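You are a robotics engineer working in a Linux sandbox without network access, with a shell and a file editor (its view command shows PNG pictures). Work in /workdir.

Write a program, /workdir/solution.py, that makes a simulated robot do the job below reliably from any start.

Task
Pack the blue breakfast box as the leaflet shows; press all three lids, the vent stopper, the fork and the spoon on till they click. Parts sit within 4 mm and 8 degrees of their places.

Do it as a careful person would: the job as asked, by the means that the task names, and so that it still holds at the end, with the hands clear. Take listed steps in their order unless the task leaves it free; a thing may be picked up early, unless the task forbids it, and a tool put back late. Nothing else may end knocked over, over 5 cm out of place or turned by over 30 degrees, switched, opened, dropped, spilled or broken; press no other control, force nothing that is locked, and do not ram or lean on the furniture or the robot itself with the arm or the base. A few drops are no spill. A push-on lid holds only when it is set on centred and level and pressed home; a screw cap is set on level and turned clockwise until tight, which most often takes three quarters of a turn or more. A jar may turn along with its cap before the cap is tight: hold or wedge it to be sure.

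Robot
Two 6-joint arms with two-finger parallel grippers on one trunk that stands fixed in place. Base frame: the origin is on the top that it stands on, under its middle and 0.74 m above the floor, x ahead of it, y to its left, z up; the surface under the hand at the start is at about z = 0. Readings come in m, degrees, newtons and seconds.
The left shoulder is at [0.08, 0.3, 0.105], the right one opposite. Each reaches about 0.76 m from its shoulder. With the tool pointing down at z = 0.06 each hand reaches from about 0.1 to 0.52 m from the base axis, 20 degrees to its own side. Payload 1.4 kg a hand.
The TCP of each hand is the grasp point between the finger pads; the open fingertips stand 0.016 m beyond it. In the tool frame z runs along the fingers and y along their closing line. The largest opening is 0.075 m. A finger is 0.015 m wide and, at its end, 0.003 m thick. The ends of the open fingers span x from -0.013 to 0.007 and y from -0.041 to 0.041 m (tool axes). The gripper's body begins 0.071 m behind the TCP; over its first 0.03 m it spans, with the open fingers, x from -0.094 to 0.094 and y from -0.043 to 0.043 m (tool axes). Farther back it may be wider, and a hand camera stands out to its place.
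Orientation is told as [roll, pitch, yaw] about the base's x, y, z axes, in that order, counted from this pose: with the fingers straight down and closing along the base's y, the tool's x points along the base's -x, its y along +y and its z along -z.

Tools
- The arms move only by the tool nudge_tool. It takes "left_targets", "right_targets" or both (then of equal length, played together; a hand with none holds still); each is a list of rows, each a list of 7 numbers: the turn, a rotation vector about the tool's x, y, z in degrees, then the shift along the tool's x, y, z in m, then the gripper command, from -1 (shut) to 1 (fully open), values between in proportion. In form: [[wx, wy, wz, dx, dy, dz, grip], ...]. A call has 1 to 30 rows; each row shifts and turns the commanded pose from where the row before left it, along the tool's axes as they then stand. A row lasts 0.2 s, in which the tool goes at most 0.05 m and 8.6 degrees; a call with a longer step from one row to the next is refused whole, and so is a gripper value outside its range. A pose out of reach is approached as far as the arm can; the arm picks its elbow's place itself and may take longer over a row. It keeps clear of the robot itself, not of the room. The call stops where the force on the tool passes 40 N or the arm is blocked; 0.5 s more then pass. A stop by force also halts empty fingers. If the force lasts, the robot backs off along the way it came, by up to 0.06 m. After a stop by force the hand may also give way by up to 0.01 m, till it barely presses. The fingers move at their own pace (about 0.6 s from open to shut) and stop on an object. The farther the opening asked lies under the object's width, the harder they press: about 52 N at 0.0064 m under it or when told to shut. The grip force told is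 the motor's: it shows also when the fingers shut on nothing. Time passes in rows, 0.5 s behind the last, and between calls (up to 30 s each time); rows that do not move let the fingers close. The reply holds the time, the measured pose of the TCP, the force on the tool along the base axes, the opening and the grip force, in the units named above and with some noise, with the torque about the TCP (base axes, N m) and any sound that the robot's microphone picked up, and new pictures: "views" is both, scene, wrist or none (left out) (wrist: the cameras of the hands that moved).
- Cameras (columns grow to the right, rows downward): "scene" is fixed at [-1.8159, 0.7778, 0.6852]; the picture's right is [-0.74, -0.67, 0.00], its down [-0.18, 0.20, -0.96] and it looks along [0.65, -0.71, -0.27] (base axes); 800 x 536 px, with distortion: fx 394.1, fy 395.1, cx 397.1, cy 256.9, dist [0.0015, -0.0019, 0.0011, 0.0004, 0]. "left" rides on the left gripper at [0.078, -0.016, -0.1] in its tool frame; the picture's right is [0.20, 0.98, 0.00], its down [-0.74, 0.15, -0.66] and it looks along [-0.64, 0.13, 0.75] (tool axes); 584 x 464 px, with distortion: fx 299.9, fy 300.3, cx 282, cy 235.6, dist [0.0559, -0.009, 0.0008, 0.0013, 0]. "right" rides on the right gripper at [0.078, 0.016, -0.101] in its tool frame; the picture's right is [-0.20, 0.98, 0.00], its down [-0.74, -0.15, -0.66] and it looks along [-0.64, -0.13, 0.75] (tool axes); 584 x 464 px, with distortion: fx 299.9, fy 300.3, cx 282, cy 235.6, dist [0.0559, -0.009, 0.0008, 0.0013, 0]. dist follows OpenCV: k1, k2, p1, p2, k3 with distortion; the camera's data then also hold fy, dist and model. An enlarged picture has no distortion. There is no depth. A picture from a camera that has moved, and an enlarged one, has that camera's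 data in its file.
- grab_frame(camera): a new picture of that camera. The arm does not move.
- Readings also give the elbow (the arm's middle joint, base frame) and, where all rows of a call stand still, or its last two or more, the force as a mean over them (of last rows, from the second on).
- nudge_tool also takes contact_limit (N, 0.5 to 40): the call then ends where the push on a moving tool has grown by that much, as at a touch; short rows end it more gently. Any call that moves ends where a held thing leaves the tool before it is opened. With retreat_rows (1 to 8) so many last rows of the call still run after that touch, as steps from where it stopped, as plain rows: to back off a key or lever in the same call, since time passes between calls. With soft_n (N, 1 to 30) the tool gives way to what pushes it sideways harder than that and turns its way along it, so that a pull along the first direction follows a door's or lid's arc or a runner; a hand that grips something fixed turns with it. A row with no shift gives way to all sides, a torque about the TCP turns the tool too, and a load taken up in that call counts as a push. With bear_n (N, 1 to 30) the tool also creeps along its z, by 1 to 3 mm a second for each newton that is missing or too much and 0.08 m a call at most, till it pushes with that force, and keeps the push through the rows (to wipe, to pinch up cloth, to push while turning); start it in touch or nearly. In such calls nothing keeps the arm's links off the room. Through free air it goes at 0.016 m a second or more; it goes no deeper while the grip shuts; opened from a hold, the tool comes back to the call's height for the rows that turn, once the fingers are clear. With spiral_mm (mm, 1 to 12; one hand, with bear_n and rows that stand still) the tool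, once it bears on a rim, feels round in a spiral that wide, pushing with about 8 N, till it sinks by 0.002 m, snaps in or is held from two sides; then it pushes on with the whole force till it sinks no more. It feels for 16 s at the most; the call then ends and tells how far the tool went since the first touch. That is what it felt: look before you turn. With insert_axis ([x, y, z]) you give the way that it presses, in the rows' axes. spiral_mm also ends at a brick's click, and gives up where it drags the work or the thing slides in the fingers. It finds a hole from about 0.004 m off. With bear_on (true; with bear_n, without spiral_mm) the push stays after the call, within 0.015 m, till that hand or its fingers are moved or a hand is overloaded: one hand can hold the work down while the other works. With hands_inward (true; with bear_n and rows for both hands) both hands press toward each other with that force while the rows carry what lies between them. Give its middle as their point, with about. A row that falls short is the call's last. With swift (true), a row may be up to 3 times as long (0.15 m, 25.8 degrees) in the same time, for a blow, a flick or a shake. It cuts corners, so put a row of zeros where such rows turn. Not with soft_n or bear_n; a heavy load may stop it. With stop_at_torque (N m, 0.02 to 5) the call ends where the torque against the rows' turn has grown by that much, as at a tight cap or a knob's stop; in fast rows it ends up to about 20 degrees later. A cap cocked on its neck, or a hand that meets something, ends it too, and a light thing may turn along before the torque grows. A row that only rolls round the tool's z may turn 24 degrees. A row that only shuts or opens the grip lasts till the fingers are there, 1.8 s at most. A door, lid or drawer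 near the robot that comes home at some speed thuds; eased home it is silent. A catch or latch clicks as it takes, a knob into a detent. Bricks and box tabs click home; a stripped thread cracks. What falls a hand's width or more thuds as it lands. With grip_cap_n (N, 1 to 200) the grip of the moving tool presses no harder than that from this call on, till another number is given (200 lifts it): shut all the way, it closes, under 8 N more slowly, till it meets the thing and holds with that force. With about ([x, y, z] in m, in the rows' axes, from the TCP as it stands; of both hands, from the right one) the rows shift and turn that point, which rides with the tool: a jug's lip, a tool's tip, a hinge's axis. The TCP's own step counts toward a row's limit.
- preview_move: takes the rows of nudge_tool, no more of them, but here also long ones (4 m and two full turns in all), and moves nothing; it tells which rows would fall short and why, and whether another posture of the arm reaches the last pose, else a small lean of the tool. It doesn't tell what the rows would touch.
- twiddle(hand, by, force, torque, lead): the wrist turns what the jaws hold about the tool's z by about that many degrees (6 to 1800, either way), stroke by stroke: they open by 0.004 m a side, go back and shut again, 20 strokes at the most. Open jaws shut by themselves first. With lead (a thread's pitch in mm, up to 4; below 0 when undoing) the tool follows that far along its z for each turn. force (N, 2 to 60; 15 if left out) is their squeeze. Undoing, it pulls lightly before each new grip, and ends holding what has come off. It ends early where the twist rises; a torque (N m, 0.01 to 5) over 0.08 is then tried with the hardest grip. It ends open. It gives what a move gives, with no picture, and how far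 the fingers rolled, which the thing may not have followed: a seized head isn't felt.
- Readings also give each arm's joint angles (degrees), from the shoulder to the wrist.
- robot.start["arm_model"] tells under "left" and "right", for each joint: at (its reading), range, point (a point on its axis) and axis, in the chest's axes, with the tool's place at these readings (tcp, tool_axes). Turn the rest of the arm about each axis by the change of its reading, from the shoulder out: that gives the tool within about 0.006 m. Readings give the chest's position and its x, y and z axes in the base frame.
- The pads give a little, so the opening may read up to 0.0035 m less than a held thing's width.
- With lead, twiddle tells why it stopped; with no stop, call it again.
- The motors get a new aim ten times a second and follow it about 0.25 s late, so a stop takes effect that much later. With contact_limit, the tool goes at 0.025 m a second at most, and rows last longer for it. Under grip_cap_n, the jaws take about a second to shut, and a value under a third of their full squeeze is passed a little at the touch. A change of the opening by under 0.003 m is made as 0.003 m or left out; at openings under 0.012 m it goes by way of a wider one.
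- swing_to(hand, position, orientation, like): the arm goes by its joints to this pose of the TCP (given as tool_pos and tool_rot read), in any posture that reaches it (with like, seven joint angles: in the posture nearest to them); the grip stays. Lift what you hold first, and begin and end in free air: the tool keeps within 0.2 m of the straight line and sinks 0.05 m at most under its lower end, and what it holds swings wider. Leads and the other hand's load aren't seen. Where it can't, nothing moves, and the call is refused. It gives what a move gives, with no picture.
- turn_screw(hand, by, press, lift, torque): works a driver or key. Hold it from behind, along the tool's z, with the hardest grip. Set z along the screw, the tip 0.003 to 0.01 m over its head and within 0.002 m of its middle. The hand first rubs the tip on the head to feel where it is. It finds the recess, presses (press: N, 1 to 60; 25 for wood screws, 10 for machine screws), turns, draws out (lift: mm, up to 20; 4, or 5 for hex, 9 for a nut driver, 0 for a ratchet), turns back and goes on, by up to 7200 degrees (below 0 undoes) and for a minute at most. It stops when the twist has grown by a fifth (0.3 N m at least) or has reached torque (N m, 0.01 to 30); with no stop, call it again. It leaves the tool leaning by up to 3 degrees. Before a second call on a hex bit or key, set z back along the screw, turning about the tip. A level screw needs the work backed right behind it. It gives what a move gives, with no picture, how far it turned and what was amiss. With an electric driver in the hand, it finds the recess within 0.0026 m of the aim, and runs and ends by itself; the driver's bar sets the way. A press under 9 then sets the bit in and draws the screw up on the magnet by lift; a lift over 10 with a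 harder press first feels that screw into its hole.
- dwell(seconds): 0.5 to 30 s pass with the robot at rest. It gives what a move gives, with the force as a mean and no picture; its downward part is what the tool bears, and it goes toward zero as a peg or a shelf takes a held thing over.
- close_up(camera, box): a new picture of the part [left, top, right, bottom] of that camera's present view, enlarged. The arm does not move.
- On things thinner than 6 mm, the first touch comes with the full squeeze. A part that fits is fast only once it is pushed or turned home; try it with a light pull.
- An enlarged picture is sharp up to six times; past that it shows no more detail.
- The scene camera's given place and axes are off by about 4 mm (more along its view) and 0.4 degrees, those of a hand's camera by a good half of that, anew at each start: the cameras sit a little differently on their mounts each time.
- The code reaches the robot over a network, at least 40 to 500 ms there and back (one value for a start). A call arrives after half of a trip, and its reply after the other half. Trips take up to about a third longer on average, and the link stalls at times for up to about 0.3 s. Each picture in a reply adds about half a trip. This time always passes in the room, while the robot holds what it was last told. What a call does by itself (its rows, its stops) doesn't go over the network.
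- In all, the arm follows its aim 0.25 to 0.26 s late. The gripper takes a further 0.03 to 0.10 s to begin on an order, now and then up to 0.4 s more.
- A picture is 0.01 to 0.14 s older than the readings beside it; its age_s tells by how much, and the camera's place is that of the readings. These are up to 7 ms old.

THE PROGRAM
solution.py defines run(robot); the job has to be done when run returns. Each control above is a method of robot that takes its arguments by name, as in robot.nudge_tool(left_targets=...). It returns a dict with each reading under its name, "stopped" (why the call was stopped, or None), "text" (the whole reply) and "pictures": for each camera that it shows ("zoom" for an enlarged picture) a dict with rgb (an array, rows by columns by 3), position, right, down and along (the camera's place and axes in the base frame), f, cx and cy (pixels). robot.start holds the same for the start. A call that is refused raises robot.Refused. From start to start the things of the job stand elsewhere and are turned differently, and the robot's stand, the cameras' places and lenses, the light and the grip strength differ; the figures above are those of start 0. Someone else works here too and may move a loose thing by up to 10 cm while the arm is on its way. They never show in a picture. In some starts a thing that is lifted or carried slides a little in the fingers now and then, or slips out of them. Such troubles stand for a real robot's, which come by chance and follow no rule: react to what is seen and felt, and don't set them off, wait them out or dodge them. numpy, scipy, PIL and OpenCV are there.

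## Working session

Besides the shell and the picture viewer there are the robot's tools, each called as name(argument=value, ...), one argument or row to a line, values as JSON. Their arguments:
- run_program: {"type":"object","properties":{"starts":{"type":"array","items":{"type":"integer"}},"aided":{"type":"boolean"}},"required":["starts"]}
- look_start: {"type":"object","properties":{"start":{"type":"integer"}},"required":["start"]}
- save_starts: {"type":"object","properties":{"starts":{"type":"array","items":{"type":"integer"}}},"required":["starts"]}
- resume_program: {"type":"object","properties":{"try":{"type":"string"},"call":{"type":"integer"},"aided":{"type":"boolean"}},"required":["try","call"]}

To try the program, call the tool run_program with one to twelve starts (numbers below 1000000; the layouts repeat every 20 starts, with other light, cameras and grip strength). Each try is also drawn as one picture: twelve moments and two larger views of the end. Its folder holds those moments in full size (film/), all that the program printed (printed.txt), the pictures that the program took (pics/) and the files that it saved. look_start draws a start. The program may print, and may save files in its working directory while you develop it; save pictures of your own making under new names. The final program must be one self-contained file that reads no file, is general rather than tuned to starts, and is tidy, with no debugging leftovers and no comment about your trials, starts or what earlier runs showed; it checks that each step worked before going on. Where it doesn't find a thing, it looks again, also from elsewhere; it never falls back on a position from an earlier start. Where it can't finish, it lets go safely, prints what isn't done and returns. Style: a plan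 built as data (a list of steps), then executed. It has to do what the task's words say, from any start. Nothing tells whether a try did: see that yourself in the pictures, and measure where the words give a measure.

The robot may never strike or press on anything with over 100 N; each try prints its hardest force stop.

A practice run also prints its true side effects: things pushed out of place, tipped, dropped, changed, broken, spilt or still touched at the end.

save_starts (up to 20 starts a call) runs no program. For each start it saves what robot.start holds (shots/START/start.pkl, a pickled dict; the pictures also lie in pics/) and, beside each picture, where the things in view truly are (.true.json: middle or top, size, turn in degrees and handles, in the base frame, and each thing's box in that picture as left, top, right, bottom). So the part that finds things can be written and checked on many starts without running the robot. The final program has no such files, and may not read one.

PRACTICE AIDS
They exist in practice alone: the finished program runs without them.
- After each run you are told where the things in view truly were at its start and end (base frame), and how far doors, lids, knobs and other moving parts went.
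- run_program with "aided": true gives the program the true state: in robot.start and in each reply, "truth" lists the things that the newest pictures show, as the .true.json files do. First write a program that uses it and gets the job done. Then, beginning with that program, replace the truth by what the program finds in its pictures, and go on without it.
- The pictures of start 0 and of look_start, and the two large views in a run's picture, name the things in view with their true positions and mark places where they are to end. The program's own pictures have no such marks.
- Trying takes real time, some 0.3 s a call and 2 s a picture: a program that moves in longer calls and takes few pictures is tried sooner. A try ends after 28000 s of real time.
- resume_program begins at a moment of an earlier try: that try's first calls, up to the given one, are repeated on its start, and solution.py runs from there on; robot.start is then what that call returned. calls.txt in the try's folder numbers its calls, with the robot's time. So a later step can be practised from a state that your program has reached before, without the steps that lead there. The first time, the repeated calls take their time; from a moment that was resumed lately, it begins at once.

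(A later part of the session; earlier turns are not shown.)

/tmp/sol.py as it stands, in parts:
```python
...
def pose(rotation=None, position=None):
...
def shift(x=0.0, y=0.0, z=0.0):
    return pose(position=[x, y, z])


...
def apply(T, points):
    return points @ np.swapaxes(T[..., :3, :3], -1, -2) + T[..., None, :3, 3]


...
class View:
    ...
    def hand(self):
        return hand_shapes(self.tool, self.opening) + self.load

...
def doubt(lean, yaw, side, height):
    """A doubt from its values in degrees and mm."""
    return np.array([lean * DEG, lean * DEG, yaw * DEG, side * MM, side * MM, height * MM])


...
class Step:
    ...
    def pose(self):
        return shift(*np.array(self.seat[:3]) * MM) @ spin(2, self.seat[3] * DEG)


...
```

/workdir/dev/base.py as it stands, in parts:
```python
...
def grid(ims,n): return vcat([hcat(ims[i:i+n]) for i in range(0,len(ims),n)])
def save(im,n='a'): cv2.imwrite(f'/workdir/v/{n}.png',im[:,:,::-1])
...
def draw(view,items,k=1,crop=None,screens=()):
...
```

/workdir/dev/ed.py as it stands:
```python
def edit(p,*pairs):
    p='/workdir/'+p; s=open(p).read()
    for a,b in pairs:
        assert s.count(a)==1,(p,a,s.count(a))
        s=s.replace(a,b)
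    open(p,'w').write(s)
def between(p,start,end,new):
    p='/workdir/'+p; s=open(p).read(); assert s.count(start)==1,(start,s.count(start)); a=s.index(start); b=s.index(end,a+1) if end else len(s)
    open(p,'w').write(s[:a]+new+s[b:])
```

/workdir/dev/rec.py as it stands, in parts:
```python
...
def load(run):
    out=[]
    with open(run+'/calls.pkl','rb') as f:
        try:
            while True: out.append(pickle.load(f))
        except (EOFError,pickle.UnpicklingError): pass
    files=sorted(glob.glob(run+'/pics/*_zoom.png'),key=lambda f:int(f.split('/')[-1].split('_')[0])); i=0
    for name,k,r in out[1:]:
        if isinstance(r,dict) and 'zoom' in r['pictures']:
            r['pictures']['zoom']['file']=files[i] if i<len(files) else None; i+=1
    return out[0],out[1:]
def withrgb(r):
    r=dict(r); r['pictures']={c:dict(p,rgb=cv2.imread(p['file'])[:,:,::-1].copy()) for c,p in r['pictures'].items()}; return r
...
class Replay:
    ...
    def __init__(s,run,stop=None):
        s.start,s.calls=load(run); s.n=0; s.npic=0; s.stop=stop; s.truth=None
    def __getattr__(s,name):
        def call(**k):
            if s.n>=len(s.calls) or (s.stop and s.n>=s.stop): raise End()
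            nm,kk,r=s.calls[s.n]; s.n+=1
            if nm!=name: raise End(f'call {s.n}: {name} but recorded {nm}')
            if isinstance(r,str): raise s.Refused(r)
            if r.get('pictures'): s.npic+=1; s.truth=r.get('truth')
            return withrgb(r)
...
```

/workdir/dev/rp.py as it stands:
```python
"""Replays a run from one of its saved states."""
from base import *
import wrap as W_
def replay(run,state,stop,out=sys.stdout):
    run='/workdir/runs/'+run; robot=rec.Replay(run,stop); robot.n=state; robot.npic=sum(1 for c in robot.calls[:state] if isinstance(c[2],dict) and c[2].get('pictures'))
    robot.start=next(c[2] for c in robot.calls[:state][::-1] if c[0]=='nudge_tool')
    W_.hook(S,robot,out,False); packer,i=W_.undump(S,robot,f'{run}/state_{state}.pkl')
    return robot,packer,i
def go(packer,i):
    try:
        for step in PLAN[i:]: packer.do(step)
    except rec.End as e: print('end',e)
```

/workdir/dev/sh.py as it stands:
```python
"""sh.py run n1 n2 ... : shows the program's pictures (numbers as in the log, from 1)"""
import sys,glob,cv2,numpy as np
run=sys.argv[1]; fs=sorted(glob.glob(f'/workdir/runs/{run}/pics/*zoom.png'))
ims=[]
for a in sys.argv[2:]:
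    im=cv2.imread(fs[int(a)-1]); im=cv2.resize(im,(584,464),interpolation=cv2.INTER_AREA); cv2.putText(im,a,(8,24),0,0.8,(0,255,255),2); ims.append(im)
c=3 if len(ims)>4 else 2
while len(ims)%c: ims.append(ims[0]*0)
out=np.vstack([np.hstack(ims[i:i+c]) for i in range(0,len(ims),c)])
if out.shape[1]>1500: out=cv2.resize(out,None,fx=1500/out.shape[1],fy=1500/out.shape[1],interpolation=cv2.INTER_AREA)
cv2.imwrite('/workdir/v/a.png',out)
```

View /workdir/runs/015_start0/film.png

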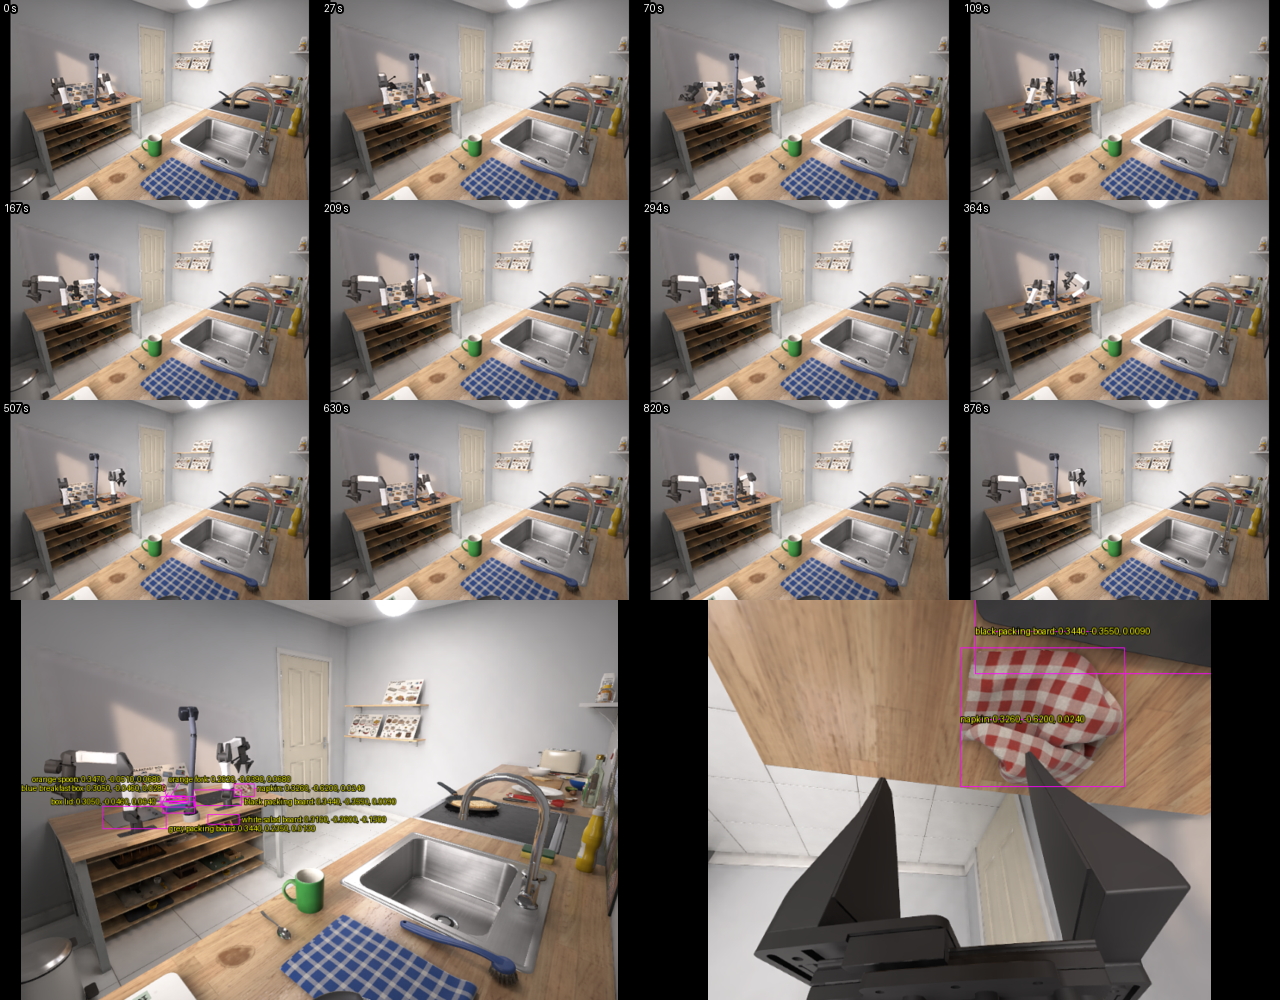

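```bash
cd /workdir; grep -m1 'would meet the' runs/015_start0/log.txt | cut -c80-400; ls runs/015_start0/ | grep state | tr '\n' ' '; ls runs/015_start0/pics | head -3;  ls runs/015_start0/pics | wc -l; cat > dev/ov.py <<'EOF'
"""ov.py run state size pic... : overlays (cropped) the result of the last fit that used each picture"""
from rp import *
run,state,size=sys.argv[1],int(sys.argv[2]),int(sys.argv[3]); pics=[int(a) for a in sys.argv[4:]]
robot,packer,i=replay(run,state,None,open('/tmp/ov.log','w'))
fit0=S.fit; last={}; look0=S.Arm.look
def look(a,*x):
    v=look0(a,*x); v.n=robot.npic; return v
S.Arm.look=look
def fit_(views,guesses,screens=(),reach=0.01,loose=(),hand=True):
    fit0(views,guesses,screens,reach,loose,hand); g=guesses[-1]
    for v in views:
        if v.n in pics and not (g.doubt[1]>9*DEG) and (v.n not in last or g.shape.radius<=last[v.n][0]):
            crop=apply(g.pose@shift(*g.shape.middle),(g.shape.corners-g.shape.middle)*1.5)
            last[v.n]=(g.shape.radius,draw(v,[(x.shape,x.pose) for x in guesses],size,crop,v.hand()+list(screens)),g.match)
    if robot.npic>max(pics)+1: raise rec.End('')
S.fit=fit_
go(packer,i)
print({n:round(x[2],2) for n,x in last.items()}); save(grid([x[1] for x in last.values()],1500//size))
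EOF
./py ov.py 015_start0 35 480 14 15 16 17 18 21; cp v/a.png v/b.png; ./py sh.py 015_start0 39 38
```

```text
of reach, approached as far as the arm can': "row 1 (row 1: the arm would meet the robot's body; short by 0.007 m and 4.0 degrees)"}
state_0.pkl state_111.pkl state_35.pkl state_80.pkl 335_zoom.json
335_zoom.png
339_zoom.json
80
end call 38: nudge_tool but recorded close_up
{}Traceback (most recent call last):
  File "/workdir/dev/ov.py", line 18, in <module>
    print({n:round(x[2],2) for n,x in last.items()}); save(grid([x[1] for x in last.values()],1500//size))
                                                           ~~~~^^^^^^^^^^^^^^^^^^^^^^^^^^^^^^^^^^^^^^^^^^
  File "/workdir/dev/base.py", line 13, in grid
    def grid(ims,n): return vcat([hcat(ims[i:i+n]) for i in range(0,len(ims),n)])
                            ~~~~^^^^^^^^^^^^^^^^^^^^^^^^^^^^^^^^^^^^^^^^^^^^^^^^^
  File "/workdir/dev/base.py", line 12, in vcat
    W=max(i.shape[1] for i in ims); return np.vstack([np.pad(i,((0,4),(0,W-i.shape[1]),(0,0))) for i in ims])
ValueError: max() iterable argument is empty
```

View /workdir/v/b.png

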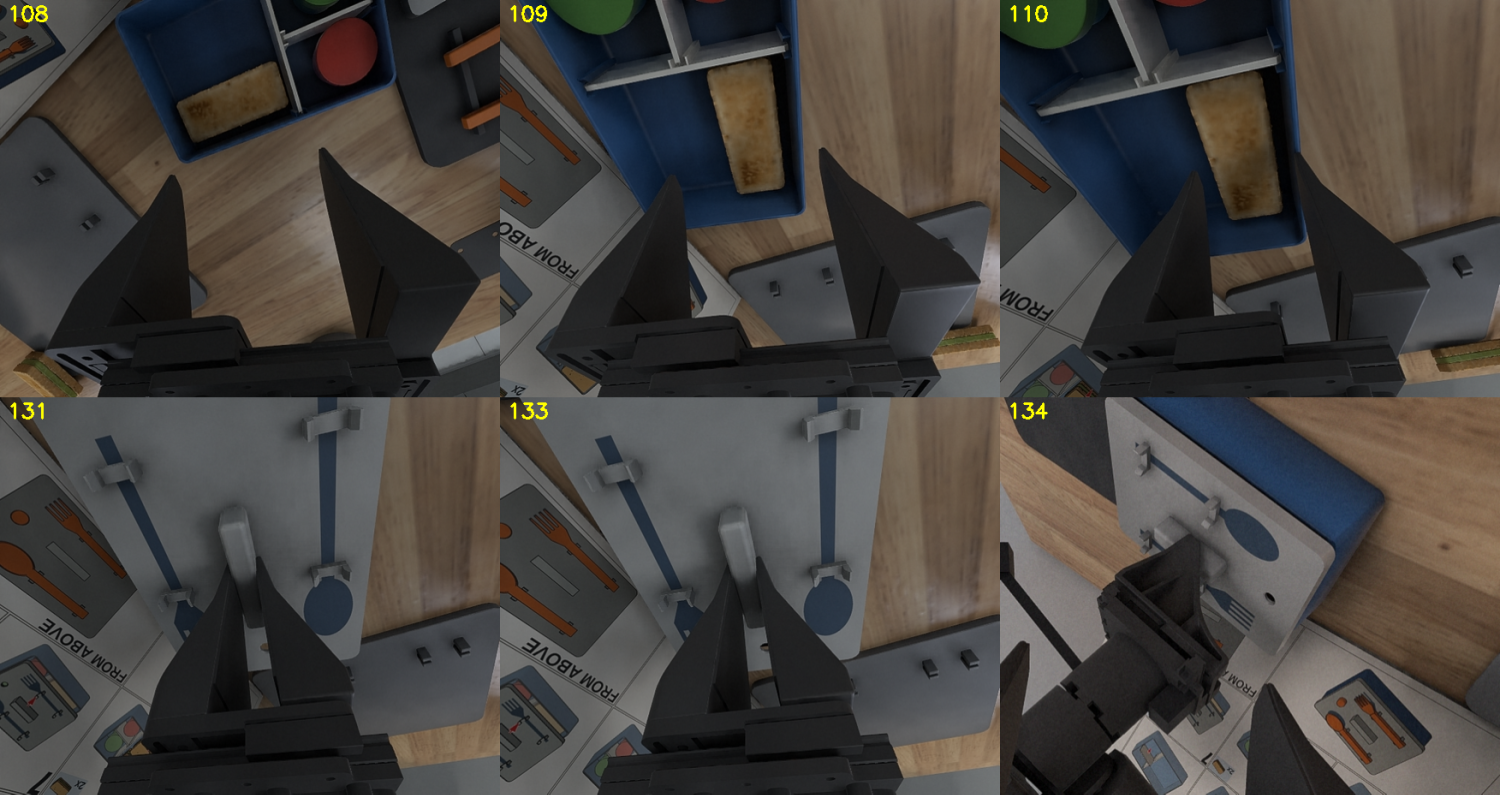

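View /workdir/v/a.png

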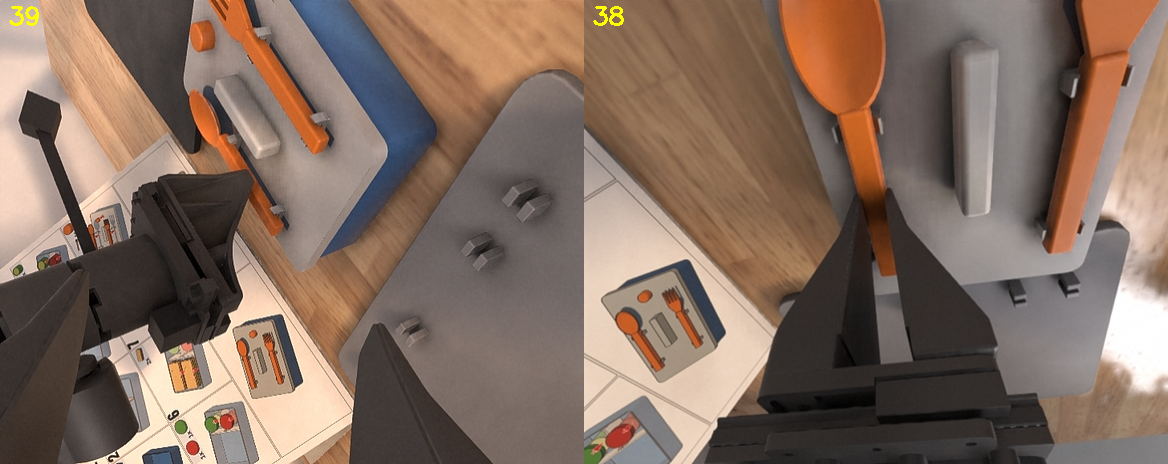

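```bash
cd /workdir; ./py - <<'EOF'
from ed import *
edit('dev/rec.py',("key=lambda f:int(f.split('/')[-1].split('_')[0])); i=0","key=lambda f:int(f.split('/')[-1].split('_')[0])); i=int('zoom' in out[0]['pictures'])"))
edit('dev/sh.py',("ims=[]\n","import rec,pickle\nfs=fs[int('zoom' in pickle.load(open(f'/workdir/runs/{run}/calls.pkl','rb'))['pictures']):]\nims=[]\n"))
EOF
./py ov.py 015_start0 35 480 14 15 16 17 18 21
```

```text
end call 38: nudge_tool but recorded close_up
{}Traceback (most recent call last):
  File "/workdir/dev/ov.py", line 18, in <module>
    print({n:round(x[2],2) for n,x in last.items()}); save(grid([x[1] for x in last.values()],1500//size))
                                                           ~~~~^^^^^^^^^^^^^^^^^^^^^^^^^^^^^^^^^^^^^^^^^^
  File "/workdir/dev/base.py", line 13, in grid
    def grid(ims,n): return vcat([hcat(ims[i:i+n]) for i in range(0,len(ims),n)])
                            ~~~~^^^^^^^^^^^^^^^^^^^^^^^^^^^^^^^^^^^^^^^^^^^^^^^^^
  File "/workdir/dev/base.py", line 12, in vcat
    W=max(i.shape[1] for i in ims); return np.vstack([np.pad(i,((0,4),(0,W-i.shape[1]),(0,0))) for i in ims])
ValueError: max() iterable argument is empty
```

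View /workdir/v/a.png

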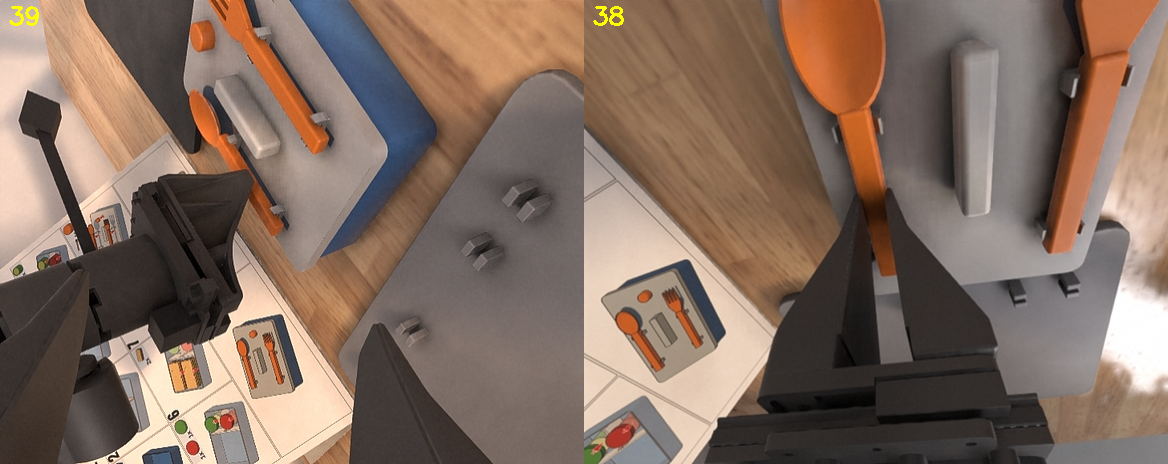

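```bash
cd /workdir; ./py - <<'EOF'
from ed import *
edit('dev/rec.py',("""            nm,kk,r=s.calls[s.n]; s.n+=1
""","""            if name=='nudge_tool' and s.calls[s.n][0]!=name: return withrgb(dict(next(c[2] for c in s.calls[:s.n][::-1] if c[0]==name),stopped=None))
            while name=='close_up' and s.calls[s.n][0]=='nudge_tool':
                for a in s.arms: a.reply=s.calls[s.n][2]
                s.n+=1
            if name=='nudge_tool':
                for a in s.arms: a.reply=s.calls[s.n][2]
            nm,kk,r=s.calls[s.n]; s.n+=1
"""),("s.stop=stop; s.truth=None","s.stop=stop; s.truth=None; s.arms=[]"))
edit('dev/rp.py',("    return robot,packer,i","    robot.arms=packer.arms\n    return robot,packer,i"))
EOF
./py ov.py 015_start0 35 480 14 15 16 17 18 21 && echo ok
```

```text
end 
{14: np.float64(0.94), 15: np.float64(0.58), 16: np.float64(0.58), 17: np.float64(0.69), 18: np.float64(0.69), 21: np.float64(0.91)}
ok
```

View /workdir/v/a.png

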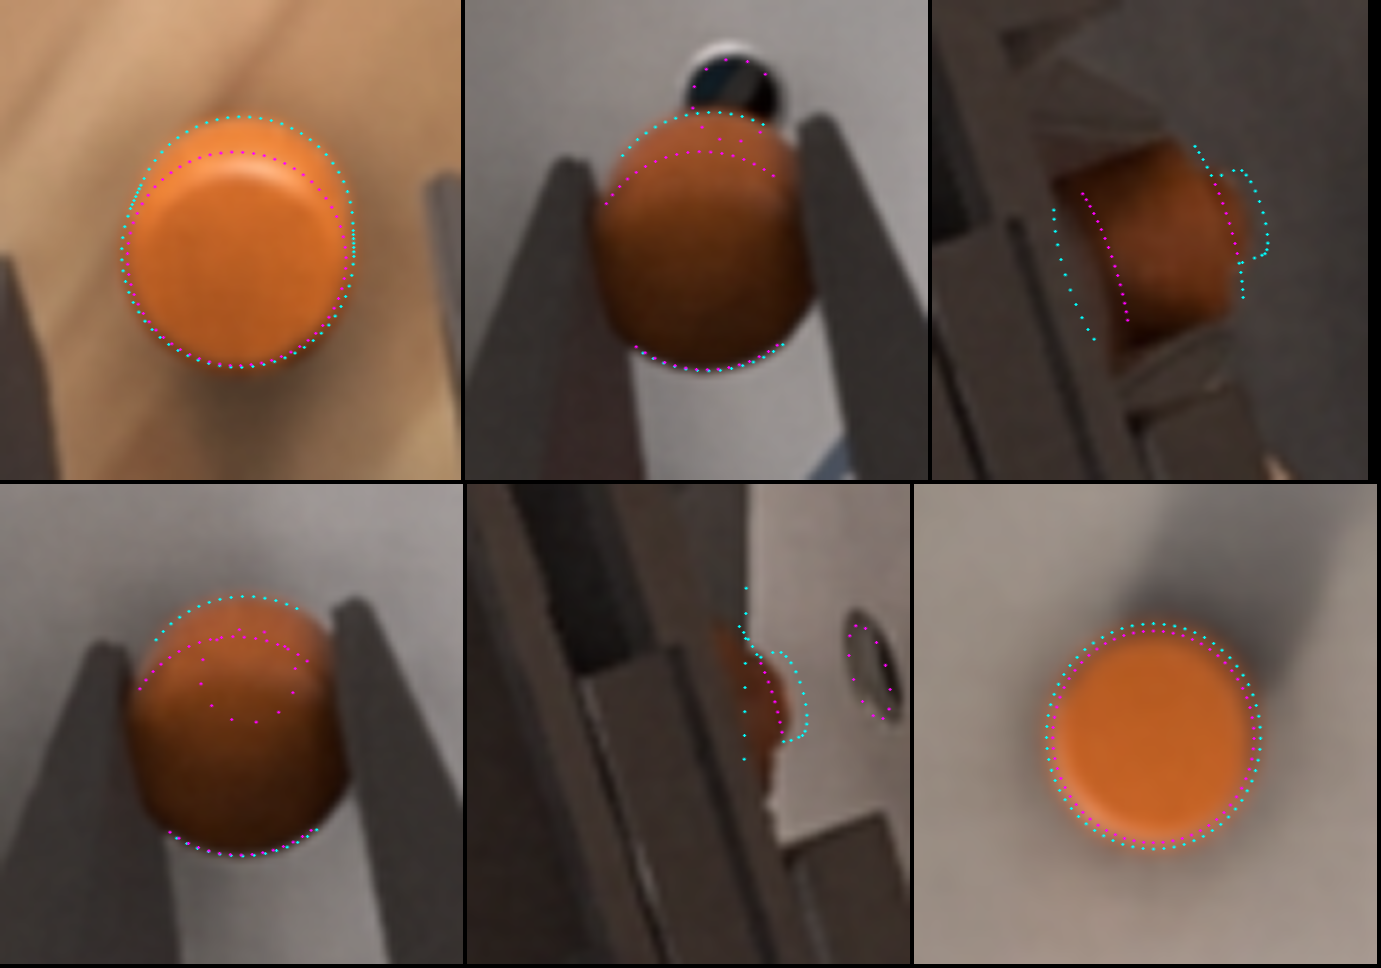

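```bash
cd /workdir; wc -l src/*; cat src/a_geom.py src/b_chain.py src/c_shape.py
```

```text
  109 src/a_geom.py
  116 src/b_chain.py
  113 src/c_shape.py
  123 src/d_parts.py
   33 src/d_tint.py
  152 src/e_view.py
   84 src/f_calib.py
  216 src/g_world.py
  209 src/h_arm.py
   93 src/i_holds.py
  361 src/j_skills.py
   58 src/k_plan.py
 1667 total
"""Pack the breakfast box as its leaflet shows.

Each arm first looks over the table and calibrates itself on the grain of the
wood. Parts are found by colour and measured by fitting their outlines. PLAN,
at the end of the file, lists the steps; each is checked by sight and repeated
if its part is not in place. Lengths are in m and angles in rad, except in the
shape tables, which are in mm.
"""
from copy import copy
from dataclasses import dataclass, field
from functools import cached_property
from itertools import combinations, product

import cv2
import numpy as np
from scipy.ndimage import gaussian_filter1d
from scipy.optimize import least_squares
from scipy.spatial import ConvexHull
from scipy.spatial.distance import cdist
from scipy.spatial.transform import Rotation

MM = 0.001
DEG = np.pi / 180
UP = np.array([0.0, 0.0, 1.0])


class Setback(Exception):
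    """An attempt went wrong; the step may be tried again."""


# ------------------------------------------------------------------ geometry

def pose(rotation=None, position=None):
    T = np.eye(4)
    if rotation is not None:
        T[:3, :3] = rotation
    if position is not None:
        T[:3, 3] = position
    return T


def turn(vector):
    """The pose that turns by this rotation vector."""
    return pose(cv2.Rodrigues(np.array(vector, float))[0])


def shift(x=0.0, y=0.0, z=0.0):
    return pose(position=[x, y, z])


def spin(axis, angle):
    """Turns about axis 0, 1 or 2; angle may be an array."""
    angle = np.asarray(angle, float)
    T = np.zeros(angle.shape + (4, 4))
    i, j = (axis + 1) % 3, (axis + 2) % 3
    T[..., axis, axis] = T[..., 3, 3] = 1
    T[..., i, i] = T[..., j, j] = np.cos(angle)
    T[..., j, i] = np.sin(angle)
    T[..., i, j] = -T[..., j, i]
    return T


def inverse(T):
    return np.linalg.inv(T)


def apply(T, points):
    return points @ np.swapaxes(T[..., :3, :3], -1, -2) + T[..., None, :3, 3]


def rotvec(T):
    return Rotation.from_matrix(T[..., :3, :3]).as_rotvec()


def twist(T):
    """A pose as six numbers: rotation vector and shift."""
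    return np.r_[rotvec(T), T[:3, 3]]


def untwist(x):
    return shift(*x[3:]) @ turn(x[:3])


def norm(v):
    return np.linalg.norm(v, axis=-1)


def unit(v):
    return v / np.maximum(norm(v), 1e-12)[..., None]


def yaw_of(T):
    return np.arctan2(T[1, 0], T[0, 0])


def lean_of(T):
    return np.arccos(np.clip(T[2, 2], -1, 1))


def wrap(angle, period=2 * np.pi):
    return (angle + period / 2) % period - period / 2


def ramp(value, low, high):
    """0 at low, 1 at high, in proportion between."""
    return np.clip((value - low) / (high - low), 0, 1)


DOWN = spin(1, np.pi)


# ---------------------------------------------------------------- kinematics

class Chain:
    """An arm's joints: swing, shoulder, elbow, wrist pitch, side tilt and roll."""
    STIFFNESS = np.array([300, 480, 340, 25, 25, 25])

    def __init__(self, start, hand):
        model = start['arm_model'][hand]
        real = [0, 1, 3, 4, 5, 6]
        at = np.radians(model['at'])[real]
        point = np.array(model['point'])[real] + start['chest position']
        axis = unit(np.array(model['axis'])[real])
        tool = pose(np.array(model['tool_axes']).T, np.add(model['tcp'], start['chest position']))
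        side = np.sign(axis[0, 2])
        ends = (np.radians(model['range'])[real] - np.array([[0, 0, 0, 0, np.pi / 2, 0]]).T)
        self.limits = np.sort(ends * np.array([[side, 1, 1, 1, side, side]]).T, axis=1)
        self.base = np.r_[point[0, :2], point[1, 2]]
        self.offset = norm(point[1] - self.base)
        self.upper, self.fore = norm(point[2] - point[1]), norm(point[3] - point[2])
        elbow = np.arctan2(np.cross(point[2] - point[1], point[3] - point[2]) @ axis[2],
                           (point[2] - point[1]) @ (point[3] - point[2]))
        self.crank = at[2] - elbow
        wrist = point[4] + axis[4] * ((point[5] - point[4]) @ axis[4])
        self.neck = norm(wrist - point[3])
        self.hand = shift(*(tool[:3, 3] - wrist) @ tool[:3, :3])

    def frames(self, q):
        """The frames at the shoulder, elbow, forearm's end, wrist and tool."""
        q = np.moveaxis(np.asarray(q, float), -1, 0)
        shoulder = shift(*self.base) @ spin(2, q[0]) @ shift(x=self.offset) @ spin(1, q[1])
        elbow = shoulder @ shift(z=self.upper) @ spin(1, q[2] - self.crank)
        end = elbow @ shift(z=self.fore) @ spin(1, q[3] + self.crank)
        wrist = end @ shift(z=self.neck) @ spin(0, q[4]) @ spin(2, q[5])
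        return shoulder, elbow, end, wrist, wrist @ self.hand

    def forward(self, q):
        return self.frames(q)[-1]

    def solve(self, T):
        """The joint angles for tool poses; the elbow's is nan where out of reach."""
        wrist = T @ inverse(self.hand)
        p = wrist[..., :3, 3] - self.base
        swing = np.arctan2(p[..., 1], p[..., 0])
        local = spin(2, -swing) @ wrist
        tilt = -np.arcsin(np.clip(local[..., 1, 2], -1, 1))
        pitch = np.arctan2(local[..., 0, 2], local[..., 2, 2]) % (2 * np.pi)
        roll = np.arctan2(local[..., 1, 0], local[..., 1, 1])
        out = np.hypot(p[..., 0], p[..., 1]) - self.offset - self.neck * np.sin(pitch)
        high = p[..., 2] - self.neck * np.cos(pitch)
        cos = (out ** 2 + high ** 2 - self.upper ** 2 - self.fore ** 2) / (2 * self.upper * self.fore)
        bend = np.arccos(np.where(np.abs(cos) < 1, cos, np.nan))
        shoulder = np.arctan2(out, high) - np.arctan2(self.fore * np.sin(bend), self.upper + self.fore * cos)
        elbow = bend + self.crank
        return np.stack([swing, shoulder, elbow, pitch - shoulder - elbow, tilt, roll], axis=-1)

    def wind_up(self, q, point):
        """How far beyond q the joints are aimed for each newton with which a point of the tool presses down."""
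        heights = apply(self.forward(q + 1e-4 * np.eye(7, 6)), point)[:, 0, 2]
        return (heights[6] - heights[:6]) / 1e-4 / self.STIFFNESS

    def loads(self, q):
        """Gravity's torque on the shoulder, elbow, wrist pitch and side tilt, in N m."""
        shoulder, elbow, end, wrist, tool = (T[..., :3, :] for T in self.frames(q))
        masses = [(tool @ [-0.01, 0, -0.11, 1], 9), (end[..., 3], 9), (elbow[..., 3], 12)]
        joints = [(shoulder, shoulder[..., 1], 3), (elbow, elbow[..., 1], 2),
                  (end, end[..., 1], 1), (wrist, end[..., 0], 1)]
        return np.stack([sum(weight * np.cross(at - frame[..., 3], axis)[..., 2] for at, weight in masses[:n])
                         for frame, axis, n in joints], axis=-1)


class Model:
    """Where a hand and its camera truly are, given the joint readings.

    The errors are: joint offsets, the arm's foot, the camera's mount, and the
    give and the play of the joints that carry weight.
    """
    USUAL = np.r_[np.zeros(6), 0, -0.9 * DEG, 0, 7 * MM, 0, -5 * MM, np.zeros(6), np.array([4, -4, 20, 40, 21, 7]) * DEG / 100]
    DOUBT = np.r_[np.array([1, 0.6, 0.8, 3, 2.5, 2.5, 0.25, 0.4, 0.01]) * DEG, np.array([5, 4, 3]) * MM,
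                  [0.2 * DEG] * 3, np.array([1.8, 1.8, 3.5]) * MM, np.array([2, 5, 20, 20, 7, 5]) * DEG / 100]

    def __init__(self, start, hand):
        self.chain = Chain(start, hand)
        self.told_mount = inverse(read_pose(start, hand)) @ camera_pose(start['pictures'][hand])
        self.set(self.USUAL)

    def set(self, errors):
        self.errors = errors
        self.foot = shift(*self.chain.base[:2]) @ untwist(errors[6:12]) @ shift(*-self.chain.base[:2])
        self.mount = self.told_mount @ untwist(errors[12:18])

    def slack(self, q):
        loads = self.chain.loads(q)
        slack = np.zeros(np.shape(q)) + self.errors[:6]
        slack[..., 1:5] += loads * self.errors[18:22]
        slack[..., [1, 4]] += np.tanh(10 * loads[..., [0, 3]]) * self.errors[22:]
        return slack

    def tool(self, q):
        return self.foot @ self.chain.forward(q + self.slack(q))

    def joints(self, T):
        """The readings at which the tool truly has the pose T."""
        q = self.chain.solve(inverse(self.foot) @ T)
        return q - self.slack(q - self.errors[:6])


def read_pose(reply, hand):
    angles = Rotation.from_euler('xyz', reply[hand + '_tool_rot'], degrees=True)
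    return pose(angles.as_matrix(), reply[hand + '_tool_pos']) @ DOWN


def camera_pose(picture):
    u, _, v = np.linalg.svd(np.c_[picture['right'], picture['down'], picture['along']])
    return pose(u @ v, picture['position'])


# -------------------------------------------------------------------- shapes

def block(x, y, z):
    """The corners of a cuboid; each argument holds its two bounds."""
    return np.array([(a, b, c) for a in x for b in y for c in z], float)


def ring(length, width, radius, z, x=0.0, y=0.0, steps=4):
    """The outline of a rounded rectangle at height z."""
    angle = (np.arange(4)[:, None] + np.linspace(0, 1, steps + 1)).ravel() * np.pi / 2
    corner = np.repeat([[1, 1], [-1, 1], [-1, -1], [1, -1]], steps + 1, axis=0)
    flat = corner * [length / 2 - radius, width / 2 - radius] + radius * np.c_[np.cos(angle), np.sin(angle)]
    return np.c_[flat + [x, y], np.full(len(flat), z)]


def oval(length, width, z, x=0.0, y=0.0, steps=32):
    angle = np.arange(steps) * 2 * np.pi / steps
    return np.c_[x + length / 2 * np.cos(angle), y + width / 2 * np.sin(angle), np.full(steps, z)]


def lathe(*levels, steps=32):
    """A round solid from its (diameter, height) levels."""
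    return np.vstack([oval(d, d, z, steps=steps) for d, z in levels])


def prism(outline, low, high):
    return np.array([(x, y, z) for x, y, *_ in outline for z in (low, high)], float)


def bar(x, y, z, bevel):
    """A cuboid with bevelled edges."""
    inner = np.array([x, y, z]) + [bevel, -bevel]
    return np.vstack([block(*np.where(np.arange(3)[:, None] == axis, [x, y, z], inner)) for axis in range(3)])


class Shape:
    """A union of convex solids, with sample points along the edges that show.

    The edges are those of the outline solids, if these are given apart, and
    those of the loops, which are drawn on faces that look up; keep picks among them by their ends.
    A smooth shape shows no creases.
    """

    def __init__(self, solids, outline=None, loops=(), spacing=3.0, keep=None, smooth=False):
        self.solids = [s * MM for s in solids]
        self.planes = [np.unique(ConvexHull(s).equations.round(6), axis=0) for s in self.solids]
        self.corners = np.vstack(self.solids)
        self.low, self.high = self.corners.min(0), self.corners.max(0)
        self.middle, self.radius = (self.low + self.high) / 2, norm(self.high - self.low) / 2
        edges = [(a, b, UP, UP) for loop in loops for a, b in zip(loop, np.roll(loop, 1, axis=0))]
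        for solid in solids if outline is None else outline:
            hull = ConvexHull(solid)
            normal = hull.equations[:, :3]
            edges += [(*solid[np.delete(hull.simplices[i], k)], normal[i], normal[j])
                      for (i, k), j in np.ndenumerate(hull.neighbors) if i < j and normal[i] @ normal[j] < 0.9999]
        a, b, first, second = np.moveaxis(np.array([e for e in edges if not keep or keep(e[0], e[1])]), 1, 0)
        count = np.ceil(norm(b - a) / spacing).astype(int)
        edge = np.repeat(np.arange(len(a)), count)
        share = np.concatenate([(np.arange(n) + 0.5) / n for n in count if n])
        self.points = (a[edge] + share[:, None] * (b - a)[edge]) * MM
        self.tangents = unit(b - a)[edge]
        self.faces = np.stack([first[edge], second[edge]])
        self.lengths = norm(b - a)[edge] / count[edge] * MM
        bend = (first * second).sum(1)[edge]
        self.sharp = (bend < 0.8) & (not smooth) | (bend > 0.9999)
        apart = self.points[self.sharp] - self.points[:, None]
        across = norm(np.cross(apart, self.tangents[:, None]))
        beside = (np.abs(self.tangents @ self.tangents[self.sharp].T) > 0.9) & (across > 0.6 * MM) & (across > 0.45 * norm(apart))
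        self.rooms = np.where(beside, across, 1).min(1, initial=1)

    def skin(self, spacing):
        """Points all over the solids' faces, closer together on small solids."""
        points = [self.corners]
        for solid in self.solids:
            step = max(spacing, norm(np.ptp(solid, axis=0)) / 14)
            for a, b, c in solid[ConvexHull(solid).simplices]:
                count = int(max(norm(b - a), norm(c - a), norm(c - b)) / step) + 1
                shares = np.array([(i, j) for i in range(count + 1) for j in range(count + 1 - i)]) / count
                points.append(a + shares @ [b - a, c - a])
        points = np.vstack(points)
        return points[np.unique(np.round(points / spacing), axis=0, return_index=True)[1]]

    def distance(self, points):
        """How far points lie outside; less than the truth near corners."""
        return np.min([(points @ p[:, :3].T + p[:, 3]).max(-1) for p in self.planes], axis=0)

    def hides(self, eye, points, grow):
        """Whether the shape, grown by a margin, lies between eye and each point."""
        hidden = np.zeros(len(points), bool)
        near = np.flatnonzero(norm(np.cross(unit(points - eye), self.middle - eye)) < self.radius + 2 * abs(grow))
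        for p in self.planes if len(near) else ():
            start = p[:, :3] @ eye + p[:, 3] - grow
            gain = start - (points[near] @ p[:, :3].T + p[:, 3] - grow)
            crossing = start / np.where(gain == 0, 1e-12, gain)
            enter = np.where(gain >= 0, crossing, 0).max(1).clip(0)
            hidden[near] |= enter < np.where(gain < 0, crossing, 1).min(1).clip(None, 1)
        return hidden

    def edges(self, eye, blur=0.0):
        """The samples that show from eye, their outward ways, and which bound the whole shape.

        A crease that lies within the angle blur of another edge is left out.
        """
        facing = (self.faces * (eye - self.points)).sum(-1) > 0
        rim = facing[0] != facing[1]
        shown = np.flatnonzero(rim | (facing[0] & self.sharp & (self.rooms > blur * norm(eye - self.points))))
        shown = shown[~self.hides(eye, self.points[shown], -0.2 * MM)]
        ray = self.points[shown] - eye
        outward = unit(np.cross(ray, self.tangents[shown]))
        outward *= np.where((outward * self.faces[:, shown].sum(0)).sum(1) < 0, -1, 1)[:, None]
        return shown, outward, rim[shown] & ~self.hides(eye, eye + 3 * (ray + 0.8 * MM * outward), 0)
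```

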